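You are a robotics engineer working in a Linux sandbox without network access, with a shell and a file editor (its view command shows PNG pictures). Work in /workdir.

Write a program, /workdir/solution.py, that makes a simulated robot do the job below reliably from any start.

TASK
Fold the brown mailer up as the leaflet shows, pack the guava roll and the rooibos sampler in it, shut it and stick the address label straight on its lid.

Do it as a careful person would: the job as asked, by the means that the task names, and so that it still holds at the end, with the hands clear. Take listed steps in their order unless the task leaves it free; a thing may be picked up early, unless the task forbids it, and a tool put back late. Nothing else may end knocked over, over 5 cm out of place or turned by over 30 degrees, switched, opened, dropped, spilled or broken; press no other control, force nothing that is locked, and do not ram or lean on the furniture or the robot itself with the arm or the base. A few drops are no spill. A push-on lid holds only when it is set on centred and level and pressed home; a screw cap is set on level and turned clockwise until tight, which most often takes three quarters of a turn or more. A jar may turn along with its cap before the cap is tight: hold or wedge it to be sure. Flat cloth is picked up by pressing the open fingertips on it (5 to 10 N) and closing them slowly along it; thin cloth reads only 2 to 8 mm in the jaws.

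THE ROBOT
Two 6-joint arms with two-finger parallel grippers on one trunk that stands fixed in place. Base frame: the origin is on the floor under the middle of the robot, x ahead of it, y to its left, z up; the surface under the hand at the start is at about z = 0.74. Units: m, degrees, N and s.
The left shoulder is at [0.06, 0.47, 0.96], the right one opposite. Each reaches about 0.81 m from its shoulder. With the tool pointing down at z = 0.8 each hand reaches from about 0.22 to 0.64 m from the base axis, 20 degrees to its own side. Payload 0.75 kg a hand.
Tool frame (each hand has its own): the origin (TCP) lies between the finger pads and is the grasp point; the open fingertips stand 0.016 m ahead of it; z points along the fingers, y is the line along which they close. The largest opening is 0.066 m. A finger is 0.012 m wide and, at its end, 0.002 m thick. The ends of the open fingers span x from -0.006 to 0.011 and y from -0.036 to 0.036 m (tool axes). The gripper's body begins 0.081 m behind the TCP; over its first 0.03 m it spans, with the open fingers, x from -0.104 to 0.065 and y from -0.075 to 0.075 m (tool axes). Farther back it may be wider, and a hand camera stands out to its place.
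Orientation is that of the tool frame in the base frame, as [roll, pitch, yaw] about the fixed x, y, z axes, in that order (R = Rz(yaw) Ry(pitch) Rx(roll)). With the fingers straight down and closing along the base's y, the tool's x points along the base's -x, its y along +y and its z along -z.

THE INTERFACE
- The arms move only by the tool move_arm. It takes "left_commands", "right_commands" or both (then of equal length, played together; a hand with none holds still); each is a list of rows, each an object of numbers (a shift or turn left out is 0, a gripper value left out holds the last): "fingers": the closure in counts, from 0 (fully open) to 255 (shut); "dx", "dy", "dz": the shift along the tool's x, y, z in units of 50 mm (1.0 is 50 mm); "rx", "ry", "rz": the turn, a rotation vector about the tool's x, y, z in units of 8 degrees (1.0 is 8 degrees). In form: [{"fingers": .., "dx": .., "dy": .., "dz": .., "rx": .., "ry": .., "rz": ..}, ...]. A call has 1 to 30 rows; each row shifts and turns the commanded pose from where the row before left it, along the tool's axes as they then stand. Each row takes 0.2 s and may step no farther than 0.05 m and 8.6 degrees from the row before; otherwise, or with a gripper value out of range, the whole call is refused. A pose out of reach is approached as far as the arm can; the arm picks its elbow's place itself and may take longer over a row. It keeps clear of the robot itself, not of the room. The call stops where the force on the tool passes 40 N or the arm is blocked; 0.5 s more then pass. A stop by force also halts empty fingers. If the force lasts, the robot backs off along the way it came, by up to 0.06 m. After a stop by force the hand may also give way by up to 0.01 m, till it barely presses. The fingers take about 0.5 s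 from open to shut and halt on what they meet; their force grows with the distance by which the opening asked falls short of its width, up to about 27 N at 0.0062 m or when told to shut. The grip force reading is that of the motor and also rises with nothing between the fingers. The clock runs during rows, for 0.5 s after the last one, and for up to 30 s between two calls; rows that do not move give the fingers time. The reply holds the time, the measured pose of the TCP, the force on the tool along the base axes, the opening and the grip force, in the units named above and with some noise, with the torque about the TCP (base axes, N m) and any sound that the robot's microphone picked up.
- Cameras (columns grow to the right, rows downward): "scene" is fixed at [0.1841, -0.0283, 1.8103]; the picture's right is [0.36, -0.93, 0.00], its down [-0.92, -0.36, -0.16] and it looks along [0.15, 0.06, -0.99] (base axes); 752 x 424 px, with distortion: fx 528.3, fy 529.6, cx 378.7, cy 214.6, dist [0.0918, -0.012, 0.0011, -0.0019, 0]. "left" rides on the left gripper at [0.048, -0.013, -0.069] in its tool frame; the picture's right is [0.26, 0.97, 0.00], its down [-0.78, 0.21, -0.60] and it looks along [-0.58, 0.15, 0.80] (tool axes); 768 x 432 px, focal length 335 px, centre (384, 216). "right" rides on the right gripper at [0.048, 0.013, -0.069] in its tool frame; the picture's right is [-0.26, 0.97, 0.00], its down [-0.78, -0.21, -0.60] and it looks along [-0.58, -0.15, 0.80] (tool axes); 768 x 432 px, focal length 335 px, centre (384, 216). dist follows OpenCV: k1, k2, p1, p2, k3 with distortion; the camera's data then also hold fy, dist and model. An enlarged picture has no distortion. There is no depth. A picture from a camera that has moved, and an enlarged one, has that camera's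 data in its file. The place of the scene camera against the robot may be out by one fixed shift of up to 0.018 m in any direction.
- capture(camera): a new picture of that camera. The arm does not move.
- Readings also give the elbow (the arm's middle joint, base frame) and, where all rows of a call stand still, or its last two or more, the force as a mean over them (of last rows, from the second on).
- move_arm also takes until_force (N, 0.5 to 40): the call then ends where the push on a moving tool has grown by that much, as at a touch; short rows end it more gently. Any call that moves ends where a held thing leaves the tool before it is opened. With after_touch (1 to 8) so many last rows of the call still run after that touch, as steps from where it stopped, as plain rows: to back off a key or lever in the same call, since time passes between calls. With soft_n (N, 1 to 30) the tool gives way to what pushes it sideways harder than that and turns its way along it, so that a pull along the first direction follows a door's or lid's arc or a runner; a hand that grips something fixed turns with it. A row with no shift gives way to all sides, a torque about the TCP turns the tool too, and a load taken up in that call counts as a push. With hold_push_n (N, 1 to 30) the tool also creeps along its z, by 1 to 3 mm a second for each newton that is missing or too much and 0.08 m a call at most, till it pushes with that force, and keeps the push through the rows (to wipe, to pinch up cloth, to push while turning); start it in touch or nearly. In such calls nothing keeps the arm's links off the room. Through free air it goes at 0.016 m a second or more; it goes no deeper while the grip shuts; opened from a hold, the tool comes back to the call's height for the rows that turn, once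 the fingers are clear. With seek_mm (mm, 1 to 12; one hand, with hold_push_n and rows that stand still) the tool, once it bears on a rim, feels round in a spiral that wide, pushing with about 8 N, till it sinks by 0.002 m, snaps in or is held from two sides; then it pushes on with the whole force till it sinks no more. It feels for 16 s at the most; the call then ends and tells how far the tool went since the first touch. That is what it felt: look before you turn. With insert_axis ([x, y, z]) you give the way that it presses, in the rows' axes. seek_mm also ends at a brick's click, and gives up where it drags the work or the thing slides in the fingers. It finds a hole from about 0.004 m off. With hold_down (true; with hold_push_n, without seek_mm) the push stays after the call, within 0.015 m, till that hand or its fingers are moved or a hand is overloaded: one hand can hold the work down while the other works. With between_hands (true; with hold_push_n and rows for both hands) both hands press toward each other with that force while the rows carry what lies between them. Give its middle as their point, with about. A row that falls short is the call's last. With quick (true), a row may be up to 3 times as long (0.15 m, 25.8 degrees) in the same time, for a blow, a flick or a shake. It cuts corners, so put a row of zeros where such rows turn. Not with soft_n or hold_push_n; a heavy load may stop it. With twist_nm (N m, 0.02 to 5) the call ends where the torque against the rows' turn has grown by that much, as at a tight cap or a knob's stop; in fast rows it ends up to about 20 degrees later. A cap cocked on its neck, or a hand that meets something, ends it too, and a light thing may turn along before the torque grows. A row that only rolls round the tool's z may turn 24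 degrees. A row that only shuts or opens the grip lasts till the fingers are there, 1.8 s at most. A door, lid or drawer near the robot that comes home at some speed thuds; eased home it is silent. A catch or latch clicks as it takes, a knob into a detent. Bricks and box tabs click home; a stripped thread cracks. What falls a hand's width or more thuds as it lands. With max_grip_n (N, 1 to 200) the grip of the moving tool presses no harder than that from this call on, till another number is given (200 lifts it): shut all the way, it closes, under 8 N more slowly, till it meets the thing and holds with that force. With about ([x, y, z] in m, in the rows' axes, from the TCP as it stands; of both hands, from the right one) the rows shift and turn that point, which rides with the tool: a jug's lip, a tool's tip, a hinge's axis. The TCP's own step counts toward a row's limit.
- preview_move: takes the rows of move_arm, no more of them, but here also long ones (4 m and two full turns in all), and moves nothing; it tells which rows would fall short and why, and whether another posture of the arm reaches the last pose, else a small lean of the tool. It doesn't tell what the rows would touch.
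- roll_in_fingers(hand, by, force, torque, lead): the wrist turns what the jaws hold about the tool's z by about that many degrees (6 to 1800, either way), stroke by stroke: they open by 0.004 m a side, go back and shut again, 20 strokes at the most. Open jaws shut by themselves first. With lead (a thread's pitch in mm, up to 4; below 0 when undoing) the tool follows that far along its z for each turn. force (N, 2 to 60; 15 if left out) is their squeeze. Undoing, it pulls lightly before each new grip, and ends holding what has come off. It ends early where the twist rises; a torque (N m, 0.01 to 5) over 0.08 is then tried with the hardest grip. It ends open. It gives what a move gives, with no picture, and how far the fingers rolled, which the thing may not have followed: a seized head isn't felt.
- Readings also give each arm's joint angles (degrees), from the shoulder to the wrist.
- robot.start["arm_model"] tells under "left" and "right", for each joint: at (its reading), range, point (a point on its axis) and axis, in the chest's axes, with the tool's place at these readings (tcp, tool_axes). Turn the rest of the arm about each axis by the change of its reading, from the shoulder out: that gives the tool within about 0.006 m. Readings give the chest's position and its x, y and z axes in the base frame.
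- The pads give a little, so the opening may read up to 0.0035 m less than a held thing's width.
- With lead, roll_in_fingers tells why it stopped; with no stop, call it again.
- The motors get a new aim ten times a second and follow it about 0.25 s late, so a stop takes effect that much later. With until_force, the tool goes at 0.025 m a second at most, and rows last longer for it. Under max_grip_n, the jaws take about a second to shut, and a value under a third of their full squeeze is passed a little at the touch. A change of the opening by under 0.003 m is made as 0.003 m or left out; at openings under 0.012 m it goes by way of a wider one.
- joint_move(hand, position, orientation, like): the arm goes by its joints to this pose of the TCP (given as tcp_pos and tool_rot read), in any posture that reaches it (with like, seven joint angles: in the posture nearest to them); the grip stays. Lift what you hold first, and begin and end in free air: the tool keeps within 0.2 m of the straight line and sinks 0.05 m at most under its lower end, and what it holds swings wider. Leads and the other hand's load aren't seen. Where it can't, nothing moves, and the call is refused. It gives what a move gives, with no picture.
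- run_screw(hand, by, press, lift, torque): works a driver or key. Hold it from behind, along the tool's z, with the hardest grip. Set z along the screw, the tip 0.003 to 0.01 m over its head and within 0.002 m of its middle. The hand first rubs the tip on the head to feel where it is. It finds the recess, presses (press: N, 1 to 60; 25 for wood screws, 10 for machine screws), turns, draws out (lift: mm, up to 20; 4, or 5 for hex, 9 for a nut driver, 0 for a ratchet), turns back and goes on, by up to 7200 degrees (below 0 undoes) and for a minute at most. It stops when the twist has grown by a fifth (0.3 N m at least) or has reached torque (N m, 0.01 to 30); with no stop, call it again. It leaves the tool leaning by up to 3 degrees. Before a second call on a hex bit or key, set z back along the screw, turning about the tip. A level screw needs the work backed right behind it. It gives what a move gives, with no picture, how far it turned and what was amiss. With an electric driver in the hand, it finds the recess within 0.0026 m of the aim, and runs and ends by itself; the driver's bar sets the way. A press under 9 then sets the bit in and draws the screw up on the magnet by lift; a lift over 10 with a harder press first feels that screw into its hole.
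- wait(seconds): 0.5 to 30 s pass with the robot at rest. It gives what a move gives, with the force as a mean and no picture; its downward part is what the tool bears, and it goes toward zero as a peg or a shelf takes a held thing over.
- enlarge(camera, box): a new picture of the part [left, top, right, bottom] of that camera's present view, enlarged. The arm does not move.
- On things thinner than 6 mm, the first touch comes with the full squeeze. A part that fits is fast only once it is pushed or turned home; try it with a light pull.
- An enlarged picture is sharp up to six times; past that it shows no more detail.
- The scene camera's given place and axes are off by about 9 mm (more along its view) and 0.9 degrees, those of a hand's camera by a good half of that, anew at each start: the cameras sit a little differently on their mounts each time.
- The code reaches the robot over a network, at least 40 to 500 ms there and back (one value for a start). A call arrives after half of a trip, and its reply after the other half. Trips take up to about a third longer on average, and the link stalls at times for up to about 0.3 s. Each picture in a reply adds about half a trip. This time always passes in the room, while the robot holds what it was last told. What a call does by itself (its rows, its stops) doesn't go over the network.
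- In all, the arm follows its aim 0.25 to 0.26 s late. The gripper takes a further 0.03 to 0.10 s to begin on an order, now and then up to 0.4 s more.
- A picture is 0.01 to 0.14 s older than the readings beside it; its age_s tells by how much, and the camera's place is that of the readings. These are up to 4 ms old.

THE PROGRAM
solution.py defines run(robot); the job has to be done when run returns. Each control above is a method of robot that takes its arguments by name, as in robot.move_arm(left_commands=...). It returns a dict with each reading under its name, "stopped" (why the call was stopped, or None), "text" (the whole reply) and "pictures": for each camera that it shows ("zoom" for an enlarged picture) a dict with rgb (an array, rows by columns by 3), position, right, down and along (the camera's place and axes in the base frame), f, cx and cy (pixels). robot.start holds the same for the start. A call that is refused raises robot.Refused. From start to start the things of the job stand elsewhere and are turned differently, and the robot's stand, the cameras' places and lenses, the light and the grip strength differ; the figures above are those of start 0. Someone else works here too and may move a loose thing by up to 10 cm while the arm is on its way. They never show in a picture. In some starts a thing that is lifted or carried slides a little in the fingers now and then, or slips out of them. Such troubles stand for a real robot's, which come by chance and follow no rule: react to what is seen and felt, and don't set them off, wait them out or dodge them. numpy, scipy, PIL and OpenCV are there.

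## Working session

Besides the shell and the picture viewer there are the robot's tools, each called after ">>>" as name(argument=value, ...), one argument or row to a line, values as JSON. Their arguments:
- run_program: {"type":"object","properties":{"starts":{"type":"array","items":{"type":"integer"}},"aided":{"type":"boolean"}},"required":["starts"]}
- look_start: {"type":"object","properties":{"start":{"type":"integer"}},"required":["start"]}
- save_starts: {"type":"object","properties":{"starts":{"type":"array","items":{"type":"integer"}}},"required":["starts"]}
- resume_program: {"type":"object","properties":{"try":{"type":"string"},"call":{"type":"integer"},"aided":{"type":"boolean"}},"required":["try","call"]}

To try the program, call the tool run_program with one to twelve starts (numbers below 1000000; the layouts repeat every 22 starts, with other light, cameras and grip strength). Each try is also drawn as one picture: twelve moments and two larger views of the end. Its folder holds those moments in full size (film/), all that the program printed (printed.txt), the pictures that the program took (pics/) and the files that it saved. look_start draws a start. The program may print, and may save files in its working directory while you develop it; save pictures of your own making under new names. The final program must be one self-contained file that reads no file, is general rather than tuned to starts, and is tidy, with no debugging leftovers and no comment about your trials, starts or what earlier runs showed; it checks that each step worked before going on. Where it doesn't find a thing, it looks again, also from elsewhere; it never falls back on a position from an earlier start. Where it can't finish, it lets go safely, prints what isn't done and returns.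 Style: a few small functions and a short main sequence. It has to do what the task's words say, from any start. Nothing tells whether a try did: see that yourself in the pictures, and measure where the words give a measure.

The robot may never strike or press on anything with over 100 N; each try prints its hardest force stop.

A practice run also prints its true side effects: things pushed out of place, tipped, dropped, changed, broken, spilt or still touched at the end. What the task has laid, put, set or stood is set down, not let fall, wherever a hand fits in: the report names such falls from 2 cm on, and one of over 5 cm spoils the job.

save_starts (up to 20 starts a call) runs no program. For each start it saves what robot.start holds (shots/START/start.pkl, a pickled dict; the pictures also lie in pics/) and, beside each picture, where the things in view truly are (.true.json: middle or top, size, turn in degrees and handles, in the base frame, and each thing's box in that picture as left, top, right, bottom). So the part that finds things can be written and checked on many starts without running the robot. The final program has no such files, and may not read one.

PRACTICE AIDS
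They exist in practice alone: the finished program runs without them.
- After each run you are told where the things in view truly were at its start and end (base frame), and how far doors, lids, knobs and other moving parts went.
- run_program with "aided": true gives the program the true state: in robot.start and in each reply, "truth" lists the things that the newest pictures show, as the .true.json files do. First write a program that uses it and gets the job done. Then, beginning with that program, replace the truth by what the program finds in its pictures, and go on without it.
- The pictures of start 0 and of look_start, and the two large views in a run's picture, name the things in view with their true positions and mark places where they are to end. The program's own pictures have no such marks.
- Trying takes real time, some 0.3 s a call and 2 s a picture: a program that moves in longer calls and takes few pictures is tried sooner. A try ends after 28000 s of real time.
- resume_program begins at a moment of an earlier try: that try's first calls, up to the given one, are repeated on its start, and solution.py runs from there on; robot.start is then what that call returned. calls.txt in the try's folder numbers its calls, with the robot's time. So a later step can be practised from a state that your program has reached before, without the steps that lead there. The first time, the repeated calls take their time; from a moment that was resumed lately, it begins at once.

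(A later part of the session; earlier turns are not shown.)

```bash
cd /workdir && cat src/d_seeing.py src/e_calibration.py
```

```text
# ---------------------------------------------------------------- seeing
# A "looks" function scores colours: about 1 on the thing, -1 on what lies round it, 0 on what may hide it.

def ramp(value, low, high):
    return np.clip((value - low) / (high - low), 0, 1)


def card_looks(r, g, b):
    brown = ((r - b) / (r + g + b + 30) - 0.06) / 0.09
    pack = np.maximum(ramp(r - g - 1.8 * (g - b), 5, 20), ramp(g - r, -4, 4))
    return np.minimum(brown, 1.5) * np.where(brown > 0, ramp(r, 35, 55) * (1 - pack), ramp(g, 70, 100))


def pack_looks(hue, brightness):
    """Scores a pack by its hue, with the print on it filled in."""
    score = np.minimum(np.clip(hue, -1, 1.5), (brightness - 20) / 10)
    return cv2.morphologyEx(score, cv2.MORPH_CLOSE, cv2.getStructuringElement(cv2.MORPH_ELLIPSE, (15, 15)))


def green_looks(r, g, b):
    return pack_looks(((g - np.maximum(r, b)) / (g + 20) - 0.1) / 0.1, g)


def red_looks(r, g, b):
    return pack_looks(((r - g - np.abs(g - b)) / (r + 20) - 0.15) / 0.2, r - 10)


def pale_looks(r, g, b):
    return -card_looks(r, g, b)


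def white_looks(r, g, b):
    return (np.minimum(r, b) - 115) / 70


def dark_looks(r, g, b):
    return (95 - (r + g) / 2) / 55


def balance(views):
    """Sets the colour gain of the camera that took these views, by the grey table and the brown card in them."""
    pixels = np.vstack([view.rgb[::6, ::6].reshape(-1, 3) for view in views]) + 1
    pixels = pixels[pixels[:, 1] > 0.4 * np.percentile(pixels[:, 1], 90)]
    tints = np.log(pixels[:, ::2] / pixels[:, 1:2])

    def like(tint):
        return np.abs(tints - tint).max(1) < 0.035

    table = max(tints[::len(tints) // 150 + 1], key=lambda tint: like(tint).sum() * like(tint + (0.27, -0.3)).sum())
    views[0].gain[:] = vec(158, 168, 163) / np.median(pixels[like(table)], 0)


class View:
    """A picture without distortion, its camera's colour gain, and where that camera stood."""

    def __init__(self, picture, gain):
        self.gain = gain
        self.rgb = cv2.GaussianBlur(np.asarray(picture["rgb"], np.float32), (0, 0), 0.7)
        axes = np.stack([picture[name] for name in ("right", "down", "along")], 1)
        self.pose = pose(np.array(picture["position"]) * 1000 - TABLE, Rotation.from_matrix(axes).as_matrix())
        self.focal, self.centre = picture["f"], vec(picture["cx"], picture["cy"]) - 0.5
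        self.scored = {}

    def project(self, points):
        q = carry(inverse(self.pose), points)
        return self.centre + self.focal * q[..., :2] / np.maximum(q[..., 2:], 1)

    def scale(self, points):
        """Pixels to the millimetre at these points."""
        return self.focal / np.maximum(carry(inverse(self.pose), points)[..., 2], 30)

    def scores(self, looks):
        if looks not in self.scored:
            self.scored[looks] = looks(*cv2.split(self.rgb * self.gain))
        return self.scored[looks]

    def sample(self, looks, pixels, order=1):
        return map_coordinates(self.scores(looks), [pixels[..., 1], pixels[..., 0]], order=order)

    def faces(self, solids):
        return [self.project(carry(T, np.c_[outline, np.full(len(outline), w)]))
                for T, outline, thickness in solids for w in (0, thickness)]

    def cover(self, solids, looks):
        """The area that these solids cover and that looks like them, less that which does not, in mm2."""
        mask = np.zeros(self.rgb.shape[:2], np.uint8)
        for face in self.faces(solids):
            cv2.fillPoly(mask, [np.round(face).astype(np.int32)], 1)
        return np.sum(np.clip(self.scores(looks), -1, 1) * mask) / self.scale(solids[0][0][:3, 3]) ** 2


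def inside(points, polygon):
    a, b = polygon, np.roll(polygon, -1, 0)
    x, y = points[:, :1], points[:, 1:]
    crossing = a[:, 0] + (b[:, 0] - a[:, 0]) * (y - a[:, 1]) / (b[:, 1] - a[:, 1] + 1e-9)
    return np.sum(((a[:, 1] > y) != (b[:, 1] > y)) & (x < crossing), 1) % 2 == 1


class Contour:
    """Points along the silhouette of some solids in a view, with their outward normals in the picture."""

    def __init__(self, view, solids, spacing):
        rows = []
        for index, (T, outline, thickness) in enumerate(solids):
            eye = carry(inverse(T), view.pose[:3, 3])
            for a, b in zip(outline, np.roll(outline, -1, 0)):
                count, along = int(np.linalg.norm(b - a) / spacing + 0.3), unit(b - a)
                out = vec(along[1], -along[0])
                w = thickness * ((eye[2] > 0) != ((eye[:2] - a) @ out > 0))
                rows += [(index, *(a + (b - a) * (k + 0.5) / count), w, *along, 0, *out, 0) for k in range(count)]
        rows = np.array(rows)
        self.index, self.local = rows[:, 0].astype(int), rows[:, 1:4]
        pixels = view.project(self.points(solids))
        along, out = (view.project(self.points(solids, rows[:, k:k + 3])) - pixels for k in (4, 7))
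        normals = along[:, ::-1] * [1, -1] / (np.linalg.norm(along, axis=1, keepdims=True) + 1e-9)
        normals *= np.sign(np.sum(normals * out, 1, keepdims=True))
        margin = normals * np.maximum(2, view.scale(self.points(solids)))[:, None]
        faces = view.faces(solids)
        within, near, beyond = (np.any([inside(pixels + k * margin, f) for f in faces], 0) for k in (-1.5, 1, 3))
        keep = within & ~near & ~beyond
        self.index, self.local, self.normals = self.index[keep], self.local[keep], normals[keep]
        self.view, self.targets, self.found = view, None, None

    def points(self, solids, offset=0):
        poses = np.array([T for T, _, _ in solids])[self.index]
        return np.einsum("nij,nj->ni", poses[:, :3, :3], self.local + offset) + poses[:, :3, 3]

    def snap(self, solids, looks, reach):
        """Finds the picture's edge within reach of each point."""
        points = self.points(solids)
        pixels, reach = self.view.project(points), np.clip(reach * self.view.scale(points), 2.5, 45)[:, None]
        steps = np.arange(-48, 48.1, 0.5)
        profile = self.view.sample(looks, pixels[:, None] + steps[:, None] * self.normals[:, None])
        steps, fall = steps[6:-6], profile[:, 4:-8] - profile[:, 8:-4]
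        fitting = (profile[:, :-12] > 0.25) & (profile[:, 12:] < -0.25) & (np.abs(steps) <= reach)
        merit = fall * fitting * (1 - 0.4 * np.abs(steps) / reach)
        peak = np.maximum(fall, 1e-3) ** 2 * (np.abs(steps - steps[merit.argmax(1), None]) <= 2)
        self.targets = pixels + self.normals * (peak @ steps / peak.sum(1) + 0.4)[:, None]
        self.found = merit.max(1, initial=0) > 0.3
        self.slack = reach[:, 0] / 4

    def misses(self, solids):
        return np.sum((self.view.project(self.points(solids)) - self.targets) * self.normals, 1)


def fit(views, looks, model, doubt, spacing=5, reaches=(14, 10, 6, 4, 2.5, 2)):
    """Fits model(x), some solids, to their silhouettes; doubt tells how far each x may lie from zero.

    Returns x, its covariance and the largest share of a silhouette that was seen where the model puts it.
    """
    x, probes = np.zeros(len(doubt)), 0.01 * np.eye(len(doubt))
    prior = np.diag(1 / np.square(vec(*doubt)))
    for reach in reaches:
        contours = [Contour(view, model(x), spacing) for view in views]
        for contour in contours:
            contour.snap(model(x), looks, reach)
        for _ in range(3):
            solids, nudged = model(x), [model(x + probe) for probe in probes]
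            knowledge, pull, seen = prior.copy(), prior @ x, 0
            for contour in contours:
                misses = contour.misses(solids)
                slopes = np.array([contour.misses(other) - misses for other in nudged]) / 0.01
                weights = contour.found / (1 + (misses / contour.slack) ** 2) / contour.slack ** 2 / 4
                knowledge += (slopes * weights) @ slopes.T
                pull += slopes @ (weights * misses)
                seen = max(seen, np.sum(contour.found & (np.abs(misses) < 3 * contour.slack)) / max(len(misses), 1))
            x -= np.linalg.solve(knowledge, pull)
    return x, np.linalg.inv(knowledge), seen


def refine(views, looks, solids, at):
    """The exact pose of solids that stand about at `at`, and the share of their silhouette that is seen there."""
    x, _, seen = fit(views, looks, lambda x: placed(at @ flat_pose(*x), solids), (20, 20, 8))
    return at @ flat_pose(*x), seen


def search(views, parts, around, span, turns, step):
    """The pose on the table, within span of `around` and turned by one of turns, that suits the views best.

    Each part of the thing is given as its looks and its solids.
    """
    shifts = np.stack(np.meshgrid(*(np.arange(-s, s + 1, step) for s in span), 0), -1).reshape(-1, 1, 3)
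    best = -np.inf, around
    for turn in turns:
        turned = around @ flat_pose(0, 0, turn)
        merit = np.zeros(len(shifts))
        for view, (looks, solids) in product(views, parts):
            contour = Contour(view, placed(turned, solids), 2 * step)
            points = contour.points(placed(turned, solids))
            pixels, out = view.project(points + shifts), contour.normals * step * view.scale(points)[:, None]
            within, beyond = (np.clip(view.sample(looks, pixels + k * out, 0), -0.6, 0.6) for k in (-1, 1))
            merit += np.sum(within - beyond + 2 * np.maximum(np.minimum(within, -beyond), 0), 1)
        if merit.max() > best[0]:
            best = merit.max(), pose(shifts[merit.argmax(), 0]) @ turned
    return best[1]


def fit_mailer(views, near, angles, states):
    """The mailer's pose, its creases' angles and the share of it that is seen, if it is about in one of the states."""
    def cover(state):
        solids = placed(near, mailer_solids({**angles, **state}))
        return sum(view.cover(solids, card_looks) for view in views)

    def model(x):
        return near @ flat_pose(*x[:3]), {name: angle + change for (name, angle), change in zip(angles.items(), x[3:])}

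    angles = {**angles, **max(states, key=cover, default={})}
    x, _, seen = fit(views, card_looks, lambda x: placed(model(x)[0], mailer_solids(model(x)[1])),
                     [10, 10, 4] + [8] * len(angles))
    return *model(x), seen
# ---------------------------------------------------------------- calibration

BLANK = mailer_solids({})
FINGERS = [(pose((0, s * 32.5, 15.4), spin(X * (90 + s * lean))), vec((-5.6, -25), (14.7, -25), (9.5, 0), (-1, 0)), 0)
           for s in (-1, 1) for lean in (0, 20)]
ARM_DOUBT = np.r_[1, 0.8, 0.8, 3, 1.2, 2.2, [0.3] * 12, 3, 3, 2.5, 0.35, 0.35, 0.1, 4, 4, 5, 0.45, 0.45, 0.45]


def sight_camera(views, looks, solids, at, doubt, **options):
    """The pose of the camera of these views against solids seen near `at`, its covariance and the share seen."""
    camera = views[0].pose
    x, covariance, seen = fit(views, looks, lambda x: placed(camera @ inverse(camera @ nudge(x)) @ at, solids),
                              np.repeat(doubt, 3), **options)
    return inverse(at) @ camera @ nudge(x), covariance, seen


def fingertip_rays(mount):
    tips = carry(inverse(mount), [TIP - Y * OPEN / 2, TIP + Y * OPEN / 2])
    return np.ravel(tips[:, :2] / tips[:, 2:])


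def sight_fingers(views, mount):
    """The directions in which a hand's camera sees its own open fingertips."""
    view = copy(views[0])
    view.rgb, view.pose, view.scored = np.percentile([v.rgb for v in views], 65, axis=0), mount, {}
    at = search([view], [(dark_looks, FINGERS)], np.eye(4), (16, 16), [0], 1.5)
    return fingertip_rays(sight_camera([view], dark_looks, FINGERS, at, (15, 3), spacing=1, reaches=(4, 3, 2, 1, 0.5))[0])


def sight_blank(view, near, **options):
    """A camera's pose against the flat blank, and the matrix that whitens that pose's error."""
    camera, covariance, _ = sight_camera([view], card_looks, BLANK, near, (12, 4), **options)
    return camera, np.linalg.inv(np.linalg.cholesky(covariance + np.diag(np.repeat([0.25, 0.06], 3) ** 2)))


def adjust(arms, sightings, blanks):
    """Sets the arms' errors so as to explain all sightings; returns the blank's poses and each sighting's misfit.

    A sighting is an arm's side, its joint readings, which of the blank's poses it saw, and what sight_blank gave.
    """
    doubt = np.r_[ARM_DOUBT, ARM_DOUBT, [30, 30, 3] * len(blanks)]

    def explain(x):
        for arm, own in zip(arms.values(), x[:60].reshape(2, 5, 6)):
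            arm.joint_errors, arm.base, arm.mount = own[:3], nudge(own[3]), arm.told_mount @ nudge(own[4])
            arm.base = pose(arm.shoulder) @ arm.base @ pose(-arm.shoulder)
        places = [T @ flat_pose(*step) for T, step in zip(blanks, x[60:].reshape(-1, 3))]
        return places, [weight @ nudge_of(inverse(places[k] @ camera) @ arms[s].true_pose(q) @ arms[s].mount)
                        for s, q, k, camera, weight in sightings]

    def residuals(x):
        views = [r / (1 + r @ r / 20) ** 0.25 for r in explain(x)[1]]
        tips = [(fingertip_rays(arm.mount) - arm.tip_rays) / 0.002 for arm in arms.values() if arm.tip_rays is not None]
        return np.hstack(views + tips + [x / doubt])

    places, misfits = explain(least_squares(residuals, 0 * doubt, x_scale=doubt, ftol=1e-4, method="lm").x)
    return places, np.linalg.norm(misfits, axis=1)
```

```bash
cd /workdir && cat src/f_bench.py
```

```text
# ---------------------------------------------------------------- the bench

def inward(side, azimuth, tilt):
    """Level jaws leaning in from one side of the mailer; a positive azimuth points toward its back."""
    return level_jaws(90 + side * (90 - azimuth), tilt)


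def stance(side, u, v, w, azimuth, tilt, roll):
    return tip_at((side * u, v, w), inward(side, azimuth, tilt) @ spin(Z * side * roll))


AHEAD = flat_pose(330, 0, -90)
PARKED = (500, -60, 270, 70, 0, 0)
STANDBY = (255, -20, 160, 10, 10, 0)
LOOKOUTS = [(400, -90, 270, 55, 0, 0), (480, 20, 250, 0, 0, 0), (300, -60, 230, 100, 0, 0), (200, -20, 230, 30, 0, 0)]
FIRST_SURVEY = [(150, 40, 190, 0, 0, 0), (30, -40, 120, 0, 15, -90), (30, 60, 110, 2, 35, 90),
                (110, 80, 175, 0, 72, 180), (170, -10, 100, 20, 10, 0)]
SECOND_SURVEY = [(170, 120, 110, -15, 20, 0), (90, 130, 130, 0, 0, 68), (110, 120, 170, 0, 68, 170),
                 (50, 10, 140, 60, 35, 180), (60, 30, 90, 10, 10, -80), (200, 40, 70, 5, 25, 0)]


def clearance(points, at, room):
    """How far the points stay out of some rectangles (u, u, v, v) round a mailer at that pose."""
    u, v, _ = carry(inverse(at), points).T
    return min(np.max([u0 - u, u - u1, v0 - v, v - v1], 0).min() for u0, u1, v0, v1 in room)


class Thing:
    """A loose thing: the hand on whose side it lies, its parts (looks, solids) and the turns it may have."""

    def __init__(self, name, side, parts, turns):
        self.name, self.side, self.parts, self.turns = name, side, parts, turns

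    def rim(self, at):
        """Points round its footprint."""
        T, outline, _ = self.parts[-1][1][0]
        points = np.linspace(outline, np.roll(outline, 1, 0), 8).reshape(-1, 2)
        return carry(at @ T, np.c_[points, np.zeros(len(points))])


class Bench(Rig):
    """The arms and what is known of the things before them. Poses are in the mailer's frame unless one is given."""

    def __init__(self, robot):
        super().__init__(robot)
        self.cameras = {name: View(picture, np.ones(3, np.float32)) for name, picture in robot.start["pictures"].items()}
        self.scene = self.cameras["scene"]
        for side, arm in self.arms.items():
            arm.mount = arm.told_mount = inverse(self.read_pose(side)) @ self.cameras[arm.name].pose
        self.box = AHEAD
        self.angles = {}
        self.places = {}
        self.sightings, self.blanks = [], []

    def go(self, ways, frame=None, **options):
        ways = {side: way if isinstance(way, list) else [way] for side, way in ways.items()}
        self.move({side: [self.in_world(end, frame) for end in way] for side, way in ways.items()}, **options)

    def guide(self, ways, **options):
        """Like go, for jaws that are astride something which may lose touch with them."""
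        for ends in zip(*ways.values()):
            for _ in range(3):
                with suppress(Slip):
                    self.go(dict(zip(ways, ends)), **options)
                    break

    def fly(self, ends, frame=None):
        self.swing({side: self.in_world(end, frame) for side, end in ends.items()})

    def in_world(self, end, frame):
        return moved(self.box if frame is None else frame, end)

    def press(self, side, point, R, force, gap=0):
        """Sets the fingertips gently on a point and leaves them pressing there; returns the push that this takes."""
        at, push = tip_at(point + Z, R), 0 * Z
        self.go({side: [(pose(11 * Z - 35 * R[:, 2]) @ at, gap), pose(8 * Z) @ at]})
        self.settle(side, 3)
        self.go({side: at}, stride=3)
        for _ in range(5):
            lacking = force - self.read(side, "wrist_force")[2]
            if abs(lacking) < 3 and push.any():
                break
            push = push - Z * min(lacking, 12)
            self.go({side: at}, push=push)
        return push

    def rub_up(self, side, before, beyond, rising, inward):
        """Slides a finger pad along the table into a flap's edge and, pushing on, lifts that edge by friction."""
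        self.go({side: pose(10 * Z) @ before}, rest=1)
        self.settle(side)
        self.go({side: pose(-2 * Z) @ before}, stride=4)
        self.go({side: pose(-2 * Z) @ beyond}, stride=6)
        off = carry(inverse(self.box) @ self.where(side), TIP) - carry(rising[0], TIP)
        self.go({side: [pose(off * (X + Y)) @ T for T in rising[1:]]}, stride=5, push=8 * self.box[:3, :3] @ inward)

    def lift(self, side, height):
        self.move({side: [pose(Z * height) @ self.arms[side].goal]})

    def expect_grip(self, side, least, most, what):
        if not least < self.opening(side) < most:
            raise Trouble(f"the fingers do not have {what}")

    def stand_by(self, *sides):
        self.fly({side: (stance(side, *STANDBY), OPEN) for side in sides}, flat_pose(*self.box[:2, 3], -90))

    def let_go(self, side):
        """Eases off, frees whatever the hand holds and draws it back along its fingers."""
        arm = self.arms[side]
        self.move({side: [arm.goal]})
        if arm.gap < self.opening(side) - 1:
            self.jaws(side, min(OPEN, self.opening(side) + 25), max_grip_n=200)
        if carry(arm.goal, TIP)[2] < 150:
            self.move({side: [arm.goal @ pose(-75 * Z)]}, stride=15)
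        self.stand_by(side)

    def hand_view(self, side):
        arm = self.arms[side]
        view = View(self.robot.capture(camera=arm.name)["pictures"][arm.name], self.cameras[arm.name].gain)
        view.pose = self.where(side) @ arm.mount
        return view

    def scene_view(self, at, length, width):
        """The scene camera's picture of so much of the table round `at`."""
        corners = self.scene.project(carry(at, vec(length, width, 200) / 2 * list(product((-1, 1), (-1, 1), (0, 1)))))
        size = vec(*self.scene.rgb.shape[1::-1])
        low = np.clip(corners.min(0), 0, size - 60)
        box = [int(edge) for edge in (*low, *np.clip(corners.max(0), low + 60, size))]
        view = View(self.robot.enlarge(camera="scene", box=box)["pictures"]["zoom"], self.scene.gain)
        view.pose = self.scene.pose
        return view

    def spot_blank(self):
        view = self.scene_view(AHEAD @ pose(95 * Y), 720, 560)
        balance([view])
        at = search([view], [(card_looks, BLANK)], AHEAD, (150, 250), range(-70, 71, 4), 10)
        at, seen = refine([view], card_looks, BLANK, at)
        if seen < 0.15:
            raise Trouble("the mailer is not to be seen")
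        return view, at

    def survey(self, stances):
        """Calibrates arms and cameras on the flat blank, by looking at it from several sides."""
        self.fly({side: (stance(side, *PARKED), OPEN) for side in SIDES}, AHEAD)
        _, self.box = self.spot_blank()
        shots = []
        for side in SIDES:
            for numbers in stances:
                self.fly({side: stance(side, *numbers)}, pose(Y * self.box[1, 3] / 3) @ AHEAD)
                shots.append((side, self.hand_view(side), self.arms[side].solve(self.read_pose(side))))
            balance([view for s, view, _ in shots if s == side])
            self.fly({side: stance(side, *PARKED)}, AHEAD)
        view, at = self.spot_blank()
        if apart(at, self.box) > 5:
            raise Trouble("the mailer has been moved")
        self.calibrate(shots)
        self.scene.pose = self.box @ sight_camera([view], card_looks, BLANK, at, (15, 0.8))[0]

    def calibrate(self, shots):
        self.blanks.append(self.box)
        for rough in (True, False):
            fresh = []
            for side, view, q in shots:
                view.pose, near = self.arms[side].true_pose(q) @ self.arms[side].mount, self.blanks[-1]
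                if rough and not self.sightings:
                    near = search([view], [(card_looks, BLANK)], near, (70, 70), range(-9, 10, 3), 7)
                sighting = sight_blank(view, near, reaches=(14, 10, 6, 4, 2) if rough else (5, 3, 2, 1.5))
                fresh.append((side, q, len(self.blanks) - 1, *sighting))
            self.blanks, misfits = adjust(self.arms, self.sightings + fresh, self.blanks)
            for side, arm in self.arms.items():
                arm.tip_rays = sight_fingers([view for s, view, _ in shots if s == side], arm.mount)
                arm.goal = self.where(side)
        if np.percentile(misfits, 85) > 5:
            raise Trouble("the cameras do not agree on the mailer")
        self.sightings += fresh
        self.box = self.blanks[-1]

    def look(self, states=()):
        """Updates the mailer's pose and the angles of its creases; states are ways in which some of them may stand."""
        views = [self.hand_view(side) for side in SIDES] + [self.scene_view(self.box @ pose(50 * Y), 560, 460)]
        for span, turns in ((24, range(-6, 7, 3)), (140, range(-40, 41, 4))):
            near = search(views, [(card_looks, mailer_solids(self.angles))], self.box, (span, span), turns, 6)
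            box, angles, seen = fit_mailer(views, near, self.angles, states)
            if seen > 0.5:
                self.box, self.angles = box, angles
                return seen
        raise Trouble("the mailer is not to be made out")

    def spot(self, thing, around, span, *more_views, least=0.45):
        """Tells whether the thing is seen within span of that pose, and notes its place if so."""
        views = [self.hand_view(thing.side), *more_views]
        at, seen = refine(views, *thing.parts[0], search(views, thing.parts, around, span, thing.turns, 6))
        if seen > least:
            self.places[thing] = at
        return seen > least

    def find(self, thing):
        """Looks for a thing all over its hand's side of the table, from one place after another."""
        half = AHEAD @ pose((thing.side * 260, 80, 0))
        for numbers in LOOKOUTS:
            self.fly({thing.side: (stance(thing.side, *numbers), OPEN)}, AHEAD)
            if self.spot(thing, half, (230, 350), self.scene_view(half, 760, 540)):
                return self.places[thing]
        raise Trouble(f"the {thing.name} is not to be seen")

    def clear_place(self, x, least, most, room):
        """A place for the mailer, at x and a y between the limits, where nothing lies in the room that it needs."""
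        rims = np.vstack([thing.rim(at) for thing, at in self.places.items()])

        def merit(y):
            return min(clearance(rims, flat_pose(x, y, -90), room), 20) - abs(y - (least + most) / 2) / 20

        return flat_pose(x, max(range(least, most + 1, 5), key=merit), -90)

    def shove(self, side, point, way, lean):
        """Pushes with shut fingers at a point (in the world) by the vector `way`, the hand leaning ahead of them."""
        ahead, across = unit(way), np.cross(Z, way)
        R = tool_axes(-Z * cos(lean) - ahead * sin(lean), across * (across @ (self.arms[side].shoulder - point)))
        behind, after = (tip_at(point - ahead * gap, R) for gap in (10 + lean / 3, 5 + lean / 5))
        self.swing({side: (pose(110 * Z) @ behind, 0)})
        self.move({side: [pose(20 * Z) @ behind]}, stride=15, rest=1)
        self.settle(side)
        self.move({side: [behind, pose(way) @ after]}, stride=4, rest=1)
        self.move({side: [pose(way - 10 * ahead) @ after, pose(way - 10 * ahead + 110 * Z) @ after]})
```

```bash
cd /workdir && cat src/g_folding.py src/h_packing.py
```

```text
# ---------------------------------------------------------------- folding the tray
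# For each stage: the mailer's x, the y within the arms' reach, and the room (u, u, v, v) that it and the hands need.

FLAT_STAGE = (320, -60, 70, [(-220, 235, -60, 60), (-145, 145, -118, 118), (-200, 135, 160, 210)])
SIDE_STAGE = {LEFT: (422, -60, 70, [(-250, 222, -60, 80), (-145, 145, -118, 60)]),
              RIGHT: (395, -40, 110, [(-100, 275, -80, 100)])}
PACKING_STAGE = (395, -35, 70, [(-140, 215, -60, 130), (-185, 255, 20, 90)])
FRONT_WALL, BACK_WALL, LEFT_WING = ("wall", FRONT), ("wall", BACK), ("wing", LEFT)


def any_angle(panel):
    return [{panel: angle} for angle in range(0, 121, 8)]


def arc(crease, out, angle, radius, under=0):
    """The point on, or so far under, a panel that lay flat along `out` and is raised by the angle."""
    return vec(*crease) + (out * cos(angle) + Z * sin(angle)) * radius + (out * sin(angle) - Z * cos(angle)) * under


def square_up(b):
    """Drags the flat blank square to the robot, with a fingertip of each hand on it."""
    _, b.box = b.spot_blank()
    goal, skew = b.clear_place(*FLAT_STAGE), wrap(yaw_of(b.box) + 90)
    spots = {s: vec(s * 116, 84 if s * skew < 10 else 15, 3) for s in SIDES}
    hands = {s: AHEAD[:3, :3] @ inward(s, 10, 16) for s in SIDES}

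    def on_blank(s, at, height=1):
        return tip_at(carry(at, spots[s] + height * Z), hands[s])

    b.swing({s: (on_blank(s, b.box, 110), 0) for s in SIDES})
    pushes = {s: b.press(s, spots[s], b.box[:3, :3].T @ hands[s], 12) for s in SIDES}
    b.move({s: [on_blank(s, between(b.box, goal, k / 4)) for k in (1, 2, 3, 4)] for s in SIDES}, push=pushes, stride=10)
    for _ in range(2):
        lag = {s: (carry(goal, spots[s]) - carry(b.where(s), TIP)) * (X + Y) for s in SIDES}
        b.move({s: [pose(lag[s]) @ b.arms[s].goal] for s in SIDES}, push=pushes, stride=4)
    b.move({s: [pose(3 * Z) @ b.where(s), pose(90 * Z) @ b.where(s)] for s in SIDES})
    b.box = goal
    b.stand_by(*SIDES)
    _, b.box = b.spot_blank()
    if apart(b.box, goal) > 14:
        raise Trouble("the mailer did not come along")


def wing_grip(wall, lid, wing, slant, out=25):
    """The left hand pinching the left wing, with back wall and lid at these slopes and the wing at this angle."""
    along, face = vec(0, cos(lid), sin(lid)), vec(0, -sin(lid), cos(lid))
    outward = face * sin(wing) - X * cos(wing)
    point = arc((-82.3, 56.6, 1.5), Y, wall, 59) + 70 * along + out * outward
    return tip_at(point, tool_axes(-outward * cos(slant) - along * sin(slant), along))


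def pinch_flat_wing(b):
    """Rubs the left wing's edge up, gets a finger under it and pinches it."""
    def at_edge(angle, radius, R):
        return tip_at(arc((-82.3, 182, 1.5), -X, angle, radius), R, OPEN, -X)

    def rubbing(angle, radius):
        tilt = min(2 + 0.6 * angle, 28)
        return pose(-3 * Y) @ at_edge(angle, radius, spin(X * (16 - 0.6 * tilt)) @ stacked_jaws(0, tilt, -Y))

    b.fly({RIGHT: (tip_at((35, 185, 110), level_jaws(150, 40)), 0)})
    b.press(RIGHT, (35, 185, 4), level_jaws(150, 40), 18)
    b.angles.update({BACK_WALL: 0, "lid": 0})
    b.look()
    b.fly({LEFT: pose(90 * Z) @ rubbing(0, 62)})
    b.rub_up(LEFT, rubbing(0, 62), rubbing(0, 38), [rubbing(angle, 49) for angle in (0, 4, 12, 20, 30)], X)
    b.go({LEFT: [rubbing(45, 38), rubbing(60, 42), rubbing(35, 68)]}, stride=8)
    b.lift(LEFT, 60)
    R = stacked_jaws(6, 52, Y)
    b.fly({LEFT: pose(70 * Z) @ at_edge(15, 68, R)})
    b.go({LEFT: [at_edge(15, 68, R), at_edge(4, 62, R)]})
    b.go({LEFT: [at_edge(*place, R) for place in ((2, 42), (15, 40), (28, 36), (40, 26))]}, stride=6)
    b.go({LEFT: (wing_grip(0, 0, 45, -4), 0)}, stride=11, rest=2)
    b.expect_grip(LEFT, 1, 8, "the wing")
    b.lift(RIGHT, 50)


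def crease_front_wall(b):
    """Holds the front wall down and tips the rest up by the wing, which leaves the wall's edge off the table."""
    def tipped(angle, wing, slant):
        return turned_about(vec(0, -56.6, 1.5), X * angle) @ wing_grip(0, 0, wing, slant)

    b.fly({RIGHT: (tip_at((-10, -72, 50), level_jaws(-90, 7)), 0)})
    b.press(RIGHT, (-10, -72, 3), level_jaws(-90, 7), 21)
    b.go({LEFT: [tipped(*numbers) for numbers in ((8, 36, 0), (18, 20, 7), (30, 5, 10), (40, 0, 10), (50, 0, 10))]},
         stride=15)
    b.wait(4)
    b.go({LEFT: [tipped(35, 3, 10), tipped(22, 20, 8)]})
    b.lift(RIGHT, 50)
    b.box = flat_pose(FLAT_STAGE[0] + 25, b.box[1, 3], -90)
    b.go({LEFT: [tipped(22, 20, 8), wing_grip(12, 12, 38, 3)]}, stride=20)
    b.stand_by(RIGHT)
    b.angles.update({FRONT_WALL: 20, BACK_WALL: 10, "lid": 0, LEFT_WING: 38})
    b.look()


def raise_back_wall(b):
    """Folds the back wall far over by the wing, so that it springs back to about upright."""
    b.look(any_angle(BACK_WALL))
    pinch_flat_wing(b)
    crease_front_wall(b)
    b.fly({RIGHT: (tip_at((200, 0, 100), level_jaws(0, 0)), OPEN)})
    b.press(RIGHT, (200, 0, 3), level_jaws(0, 0), 27, OPEN)
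    b.go({LEFT: [wing_grip(30, 27, 27, 10), wing_grip(60, 56, 6, 14)]}, stride=15)
    for wall in (90, 120):
        b.go({LEFT: [wing_grip(wall - less, wall - less - 4, -4, 14) for less in (15, 0)]}, stride=15)
        b.angles.update({BACK_WALL: wall - 4, LEFT_WING: -4})
        b.look()
    b.go({LEFT: [wing_grip(137, 131, -8, 14), wing_grip(152, 144, -8, 14)]}, stride=15)
    b.wait(30)
    b.expect_grip(LEFT, 1, 8, "the wing")
    upright = wing_grip(86, 86, 6, 14)
    b.go({LEFT: [wing_grip(wall, wall - 4, -4, 14) for wall in (140, 120, 105)] + [upright]})
    b.lift(RIGHT, 110)
    b.stand_by(RIGHT)
    b.go({LEFT: pose(15 * Z) @ upright})
    b.box = b.clear_place(*SIDE_STAGE[LEFT])
    b.go({LEFT: pose(15 * Z) @ upright}, stride=20)
    b.go({LEFT: upright}, stride=6, rest=2)
    b.angles.update({BACK_WALL: 84, LEFT_WING: 8})
    b.let_go(LEFT)
    b.look(any_angle(BACK_WALL))
    if b.angles[BACK_WALL] < 65:
        raise Trouble("the back wall does not stand")


def raise_front_wall(b):
    """Gets a finger under the front wall and folds it far over."""
    def under(angle, radius, raised=0):
        return tip_at(arc((-52, -56.6, 1.5 + raised), -Y, angle, radius, 1.5), stacked_jaws(112, 33, X), OPEN, -Y)

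    b.fly({LEFT: (tip_at((-160, 10, 70), level_jaws(0, 45)), 0)})
    b.press(LEFT, (-104, 18, 3), level_jaws(0, 45), 27)
    b.look()
    b.fly({RIGHT: under(10, 66, 70)})
    b.go({RIGHT: under(8, 66)})
    b.go({RIGHT: under(7, 50)}, stride=6)
    b.go({RIGHT: [under(angle, 47) for angle in (30, 60, 90, 120, 140, 150)]}, stride=8)
    b.wait(30)
    b.go({RIGHT: [under(125, 48), under(100, 52), under(75, 56), under(70, 90)]}, stride=12)
    b.angles[FRONT_WALL] = 85
    b.stand_by(RIGHT)
    b.let_go(LEFT)
    b.look(any_angle(FRONT_WALL))
    if b.angles[FRONT_WALL] < 60:
        raise Trouble("the front wall does not stand")


def wall_grip(side, height=28, v=-18):
    return tip_at((side * 90, v, height), stacked_jaws(0, 0, Y))


def grip_wall(b, side):
    b.fly({side: (wall_grip(side, 95), 40)})
    b.go({side: wall_grip(side)})
    b.jaws(side, 0)
    b.expect_grip(side, 4, 14, "the side wall")


def shift(b, stage):
    """Carries the mailer by its left wall to a clear place for this stage."""
    b.look()
    goal = b.clear_place(*stage)
    grip_wall(b, LEFT)
    b.go({LEFT: wall_grip(LEFT, 36)})
    b.box = goal
    b.go({LEFT: wall_grip(LEFT, 36)}, stride=20, swing=4)
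    b.go({LEFT: wall_grip(LEFT)}, stride=4, rest=1)
    b.let_go(LEFT)
    b.look()
    if apart(b.box, goal) > 22:
        raise Trouble("the mailer did not come along")


def steady(b, side):
    """Holds the mailer down with one hand: by that side's wall once it stands, else by the floor."""
    if ("outer", side) in b.angles:
        grip_wall(b, side)
        b.go({side: wall_grip(side, 27)}, push=-8 * Z, rest=2)
    else:
        R = stacked_jaws(90 + 78 * side, 14, Y)
        b.fly({side: (tip_at((side * 85, -12, 90), R), 0)})
        b.press(side, (side * 60, -12, 3), R, 20)
    b.look()


EAR_SWEEP = {BACK: [(-20, -12, 48, 12), (20, -7, 50, 13), (55, 4, 52, 16), (90, 5, 52, 19), (125, 9, 52, 16),
                    (155, 14, 52, 12)],
             FRONT: [(-20, 12, 44, 11), (20, 12, 44, 12), (55, 12, 46, 16), (90, 8, 46, 19), (125, 0, 46, 16),
                     (155, -12, 48, 12)]}


def fold_ears(b, side):
    """Sweeps both ears of one side far in, low down where their walls do not yield."""
    def behind(end, angle, azimuth, tilt, height):
        offset = spin(-Z * side * end * angle) @ vec(side * 44, end * 5, 0)
        return tip_at(vec(side * 90, end * 57.5, height) + offset, inward(side, azimuth, tilt))

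    clear = tip_at((side * 165, 0, 80), inward(side, 5, 46))
    b.fly({side: (clear, 0)})
    for end in (BACK, FRONT):
        sweep = [behind(end, *numbers) for numbers in EAR_SWEEP[end]]
        b.go({side: [pose((side * 25, 0, 62)) @ sweep[0], sweep[0]]}, rest=1)
        b.settle(side)
        b.go({side: sweep[1:]}, stride=10)
        b.wait(8)
        b.go({side: [sweep[4], sweep[3], pose((side * 25, 0, 10)) @ sweep[3], clear]}, stride=15)
        b.angles["ear", side, end] = 92


def straighten_walls(b, side):
    """Pushes the back and front walls past upright, which makes up for what they have sunk."""
    R = inward(side, -15, 52)
    outside, behind, over = (tip_at((side * u, v, 124), R) for u, v in ((165, 105), (112, 105), (112, 48)))
    b.go({side: [outside, behind]})
    b.go({side: over}, stride=10)
    b.go({side: [behind, outside]})
    R = inward(side, 8, 24)
    outside, before, over = (tip_at((side * u, v, w), R) for u, v, w in ((140, -85, 80), (78, -80, 48), (78, -55, 48)))
    b.go({side: [outside, before]})
    b.go({side: over}, stride=6)
    b.go({side: [before, outside]})


def on_side(side, outer, inner, radius, tilt, sunk=0, leading=False):
    """A fingertip under the inner side wall, with the outer wall raised and the inner one bent by these angles."""
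    out = X * side
    top = arc(arc((side * 93.3, -8, 1.5 - sunk), out, outer, 59.1), out, outer + min(90, 0.7 * inner), 6.8)
    point = arc(top, out, outer + inner, radius, 1.5)
    gap = min(OPEN, (96 - side * point[0]) / cos(tilt)) if inner > 60 else OPEN
    return tip_at(point, stacked_jaws(90 + side * (90 - 0.6 * tilt), tilt, Y), gap, -out if leading else out), gap


def raise_side(b, side):
    """Rubs the side's edge up and folds the side upright."""
    def at(angle, radius):
        return on_side(side, angle, 0, radius, min(6 + angle / 4, 14))[0]

    b.fly({side: (at(35, 90), OPEN)})
    b.go({side: at(9, 71)})
    b.rub_up(side, at(0.3, 70), at(0.3, 45), [at(angle, 57) for angle in (0, 2, 8, 16)], -side * X)
    b.go({side: [at(25, 50), at(40, 49)]}, stride=7, push=-4 * side * b.box[:3, 0])
    b.go({side: [at(55, 48), at(70, 47), at(94, 44)]}, stride=10)
    b.wait(2)
    b.go({side: [at(60, 50), at(36, 64), at(40, 95)]}, stride=15)
    b.look(any_angle(("outer", side)))


def rolled(side, outer):
    """A rolled side wall, which has sprung half open unless its outer wall is upright."""
    return {("outer", side): outer, ("top", side): 85 if outer > 80 else 53, ("inner", side): 95 if outer > 80 else 47}


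def straddle_side(b, side):
    """Pushes the raised side upright with one finger and bends its inner wall down over the ears with the other."""
    def at(*numbers):
        return on_side(side, *numbers, leading=True)

    def outside(u, w, gap=55):
        return tip_at((side * u, -8, w), stacked_jaws(90 + side * 70, 25, Y), gap, side * X), gap

    if ("inner", side) in b.angles:
        b.fly({side: outside(156, 100)})
        b.go({side: [outside(156, 28), outside(138, 37), outside(118, 47), outside(97, 50, OPEN)]}, stride=10)
    else:
        b.go({side: [moved(pose((side * 15, 0, height)), at(36, 0, 64, 14)) for height in (45, 0)]})
        b.go({side: [at(50, 0, 50, 15), at(70, 0, 46, 20), at(90, 0, 42, 25), at(90, 30, 40, 25), at(90, 60, 38, 25, 2)]},
             stride=9)
    b.angles.update(rolled(side, 48))
    b.guide({side: [at(90, inner, 38, tilt, 5) for inner, tilt in ((90, 20), (115, 12), (140, 5))]}, stride=8)


def squeeze_side(b, side):
    """Squeezes the inner wall home, low down and rising so that its tabs clear the floor, and strokes it down."""
    def at(gap, height):
        return pose(-side * X * max(gap / 2 - 6, 0)) @ wall_grip(side, height, -8), gap

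    for rise in (2, 4, 6):
        b.guide({side: [at(36, 6)]}, stride=8)
        b.guide({side: [at(gap, 7 + k * rise) for k, gap in enumerate((26, 20, 12, 0))]}, stride=3, rest=1)
        if b.opening(side) < 12:
            break
    b.expect_grip(side, 5, 12, "the side wall squeezed shut")
    b.jaws(side, 0, max_grip_n=9)
    b.guide({side: [at(0, 6)]}, stride=3)
    b.guide({side: [at(0, 6)]}, push=-15 * Z, rest=2)
    b.move({side: [b.where(side)]}, push=-4 * Z)
    b.move({side: [(b.where(side), gap) for gap in (16, 30)]}, max_grip_n=200)
    b.angles.update(rolled(side, 90))
    b.lift(side, 85)


def lock_side(b, side):
    """Presses on top of a side wall till its tabs click."""
    for force in (23, 30):
        b.press(side, (side * 88.5, -8, 62), stacked_jaws(0, 0, Y), force)
        b.lift(side, 40)
        if b.clicks:
            return


def fold_side(b, side):
    outer, outcomes = ("outer", side), [rolled(side, angle) for angle in (15, 32, 48, 64, 90)]
    b.look(outcomes if ("inner", side) in b.angles else ())
    steady(b, -side)
    if outer not in b.angles:
        fold_ears(b, side)
    if b.angles.get(outer, 0) < 80:
        if ("outer", -side) not in b.angles:
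            straighten_walls(b, side)
        for _ in range(4):
            if b.angles.get(outer, 0) < 33 and ("inner", side) not in b.angles:
                raise_side(b, side)
        if b.angles[outer] < 33 and ("inner", side) not in b.angles:
            raise Trouble("the side does not come up")
        b.clicks = 0
        straddle_side(b, side)
        squeeze_side(b, side)
    lock_side(b, side)
    b.stand_by(side)
    b.let_go(-side)
    b.look(outcomes)
    if b.angles[outer] < 80 or not b.clicks:
        raise Trouble("its tabs have not clicked home")
# ---------------------------------------------------------------- packing and shutting

GUAVA = Thing("guava roll", LEFT, [(green_looks, block(125, 40, 0, 17))], range(0, 180, 6))
ROOIBOS = Thing("rooibos sampler", LEFT, [(red_looks, block(95, 46, 0, 18))], range(0, 180, 6))


def shove_pack(b, thing, way):
    at, half = b.places[thing], thing.rim(np.eye(4)).max(0)[:2]
    radius = 1 / np.max(np.abs(unit(way) @ at[:3, :2]) / half)
    b.shove(LEFT, at[:3, 3] - unit(way) * (radius + 4) + 9 * Z, way, 28)
    return b.find(thing)


def pick_up(b, thing, width):
    """Takes a pack by its long sides, looking at it again on the way down."""
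    at = b.find(thing)
    if at[0, 3] < BODY_FRONT + 75:
        way = unit(X + at[:3, 1] * at[0, 1])
        at = shove_pack(b, thing, way / way[0] * (BODY_FRONT + 92 - at[0, 3]))
    camera_side = at[:3, 0] * np.sign(at[:3, 0] @ (b.arms[LEFT].shoulder - at[:3, 3]))

    def over(back, height):
        along = b.places[thing][:3, 0] * np.sign(b.places[thing][:3, 0] @ camera_side)
        return tip_at(b.places[thing][:3, 3] + back * along + height * Z, tool_axes(-Z, along))

    for back, height in ((50, 120), (10, 45)):
        b.swing({LEFT: over(back, height)})
        at = b.places[thing]
        if not b.spot(thing, at, (30, 30)):
            raise Trouble(f"the {thing.name} has been moved")
    b.move({LEFT: [over(0, 25)]}, rest=1)
    b.settle(LEFT)
    b.move({LEFT: [over(0, 6)]}, stride=6)
    b.jaws(LEFT, 0, max_grip_n=6)
    b.expect_grip(LEFT, width - 7, width + 5, f"the {thing.name}")


def pack(b, thing, width, v, level, tilt):
    """Lays a pack in the tray at this level, with the hand leaning clear of the lid."""
    down = turned_about(vec(0, v - width / 2, level), X * tilt) @ tip_at((0, v, level + 6), tool_axes(-Z, -X))
    beside, above = (pose((u, front, 90 - level)) @ down for u, front in ((-130, -45), (0, -30)))

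    def seen_in_tray():
        b.go({LEFT: (between(above, beside, 0.35), OPEN)}, stride=15)
        seen = b.spot(thing, b.box @ pose(level * Z), (42, 30), least=0.3)
        b.go({LEFT: beside})
        b.stand_by(LEFT)
        return seen

    b.look()
    if thing not in b.places:
        b.fly({LEFT: beside})
        if seen_in_tray():
            return
    pick_up(b, thing, width)
    del b.places[thing]
    b.lift(LEFT, 90)
    b.move({LEFT: [tip_at(carry(b.box, (-250, -20, 96)), b.arms[LEFT].goal[:3, :3])]})
    b.fly({LEFT: beside})
    b.go({LEFT: above})
    b.go({LEFT: [pose((0, -14, 45)) @ down, pose((0, -3, 12)) @ down]}, stride=15, rest=1)
    b.settle(LEFT)
    b.go({LEFT: down}, stride=4)
    b.expect_grip(LEFT, width - 7, width + 5, f"the {thing.name}")
    b.jaws(LEFT, width + 9, max_grip_n=200)
    b.go({LEFT: [pose((0, -8, 25)) @ down, above]}, stride=15)
    if not seen_in_tray():
        raise Trouble(f"the {thing.name} is not in the mailer")


def lid_frame(lid):
    """The lid's crease, with z along the lid when it has come so far forward from upright."""
    return pose((0, 56.6, 60.5), spin(X * lid))


def at_lid(side, u, front, gap, yaw=0, lid=0, along=68):
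    """A hand reaching in from the side, its front finger so far before the lid."""
    dip = np.interp(u, (45, 70, 150), (10, 30, 40))
    R = spin(Z * side * yaw) @ tool_axes(-side * X * cos(dip) - Z * sin(dip), Z)
    return lid_frame(lid) @ tip_at((side * u, -front, along), R, gap, -Y), gap


def at_wing(side, angle, gap, yaw=0, lid=0):
    return at_lid(side, 82.3 + 38 * cos(angle) + 2 * sin(angle), 38 * sin(angle) - 2 * cos(angle), gap, yaw, lid)


def fold_flap(b):
    """Holds the lid with the left hand and folds its flap far down with the right, ahead by what the lid yields."""
    def behind(angle, ahead, azimuth):
        return tip_at(arc((0, 56.6, 170), Y, 90 + angle, 43, -ahead), inward(RIGHT, azimuth, 48))

    start, end = behind(-20, -4, -15), behind(85, -4, 0)
    b.fly({LEFT: at_lid(LEFT, 165, 14, 34, along=80), RIGHT: (pose((30, 15, 40)) @ start, 0)})
    b.go({LEFT: at_lid(LEFT, 60, 14, 28, along=80)}, stride=15)
    b.jaws(LEFT, 0)
    b.expect_grip(LEFT, 1, 12, "the lid")
    b.go({RIGHT: start})
    sweep = [(0, 20, -15), (25, 24, -12), (50, 22, -6), (80, 19, 0), (110, 18, 10), (138, 16, 20)]
    b.go({RIGHT: [behind(*numbers) for numbers in sweep]}, stride=10)
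    b.wait(8)
    b.go({RIGHT: [behind(120, -4, 10), end, pose((150, 0, 15)) @ end]})
    b.angles["flap"] = 85
    b.look(any_angle("flap"))


def pinch_wing_flat(b, side):
    sweep = [(20, 45, 15), (55, 50, 10), (90, 50, 5), (120, 38), (150, 23), (176, 0)]
    b.go({side: at_wing(side, -25, 40, 15)})
    b.go({side: [at_wing(side, *numbers) for numbers in sweep]}, stride=8, rest=1)
    b.expect_grip(side, 4, 12, "the wing folded against the lid")


def fold_lid_edges(b):
    """Folds the flap and both wings, and creases the lid's hinge while the wings are held."""
    b.look()
    fold_flap(b)
    b.fly({RIGHT: at_lid(RIGHT, 160, -18, 40, 15)})
    pinch_wing_flat(b, RIGHT)
    b.jaws(LEFT, 28)
    b.go({LEFT: [at_lid(LEFT, 150, 14, 28), at_lid(LEFT, 150, -18, 40, 15)]})
    pinch_wing_flat(b, LEFT)
    b.go({s: [at_wing(s, 176, 0, lid=lid) for lid in (15, 30, 45, 58)] for s in SIDES}, swing=4)
    b.wait(14)
    b.go({s: at_wing(s, 176, 0, lid=28) for s in SIDES}, swing=4)
    ease = [(52, 22, 30), (58, 40, 50), (66, 54, OPEN), (100, 54, OPEN), (150, 50, OPEN)]
    b.go({s: [at_lid(s, *numbers, lid=28) for numbers in ease] for s in SIDES}, stride=10)
    b.angles.update({"lid": 30, ("wing", LEFT): 102, ("wing", RIGHT): 102})
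    b.stand_by(*SIDES)


def shut_lid(b):
    """Straddles the fold between lid and flap, steers the flap in behind the front wall and presses the lid home."""
    def astride(lid, lean, gap):
        R = spin(X * (lid + lean - 90)) @ inward(RIGHT, 0, 35)
        return tip_at(carry(lid_frame(lid), (15, 1.5, 59.5)), R, gap, Y), gap

    b.look()
    b.fly({RIGHT: moved(pose((100, 10, 30)), astride(22, 35, OPEN))})
    b.go({RIGHT: [moved(pose((0, 15, 25)), astride(22, 35, OPEN)), astride(22, 35, OPEN)]}, rest=1)
    b.settle(RIGHT)
    tuck = [(32, 30, OPEN), (45, 29, 62), (52, 36, 47), (60, 36, 47), (66, 36, 47), (72, 36, 47), (76, 14, OPEN),
            (84, 6, OPEN), (91, 0, OPEN)]
    for numbers in tuck:
        b.go({RIGHT: astride(*numbers)}, stride=5, swing=4)
    b.go({RIGHT: astride(91, 0, OPEN)}, push=-15 * Z, rest=2)
    b.angles["lid"] = 90
    b.lift(RIGHT, 50)
    b.stand_by(RIGHT)
    b.look(any_angle("lid"))
    if b.angles["lid"] + b.angles[BACK_WALL] < 172:
        raise Trouble("the lid does not stay shut")
```

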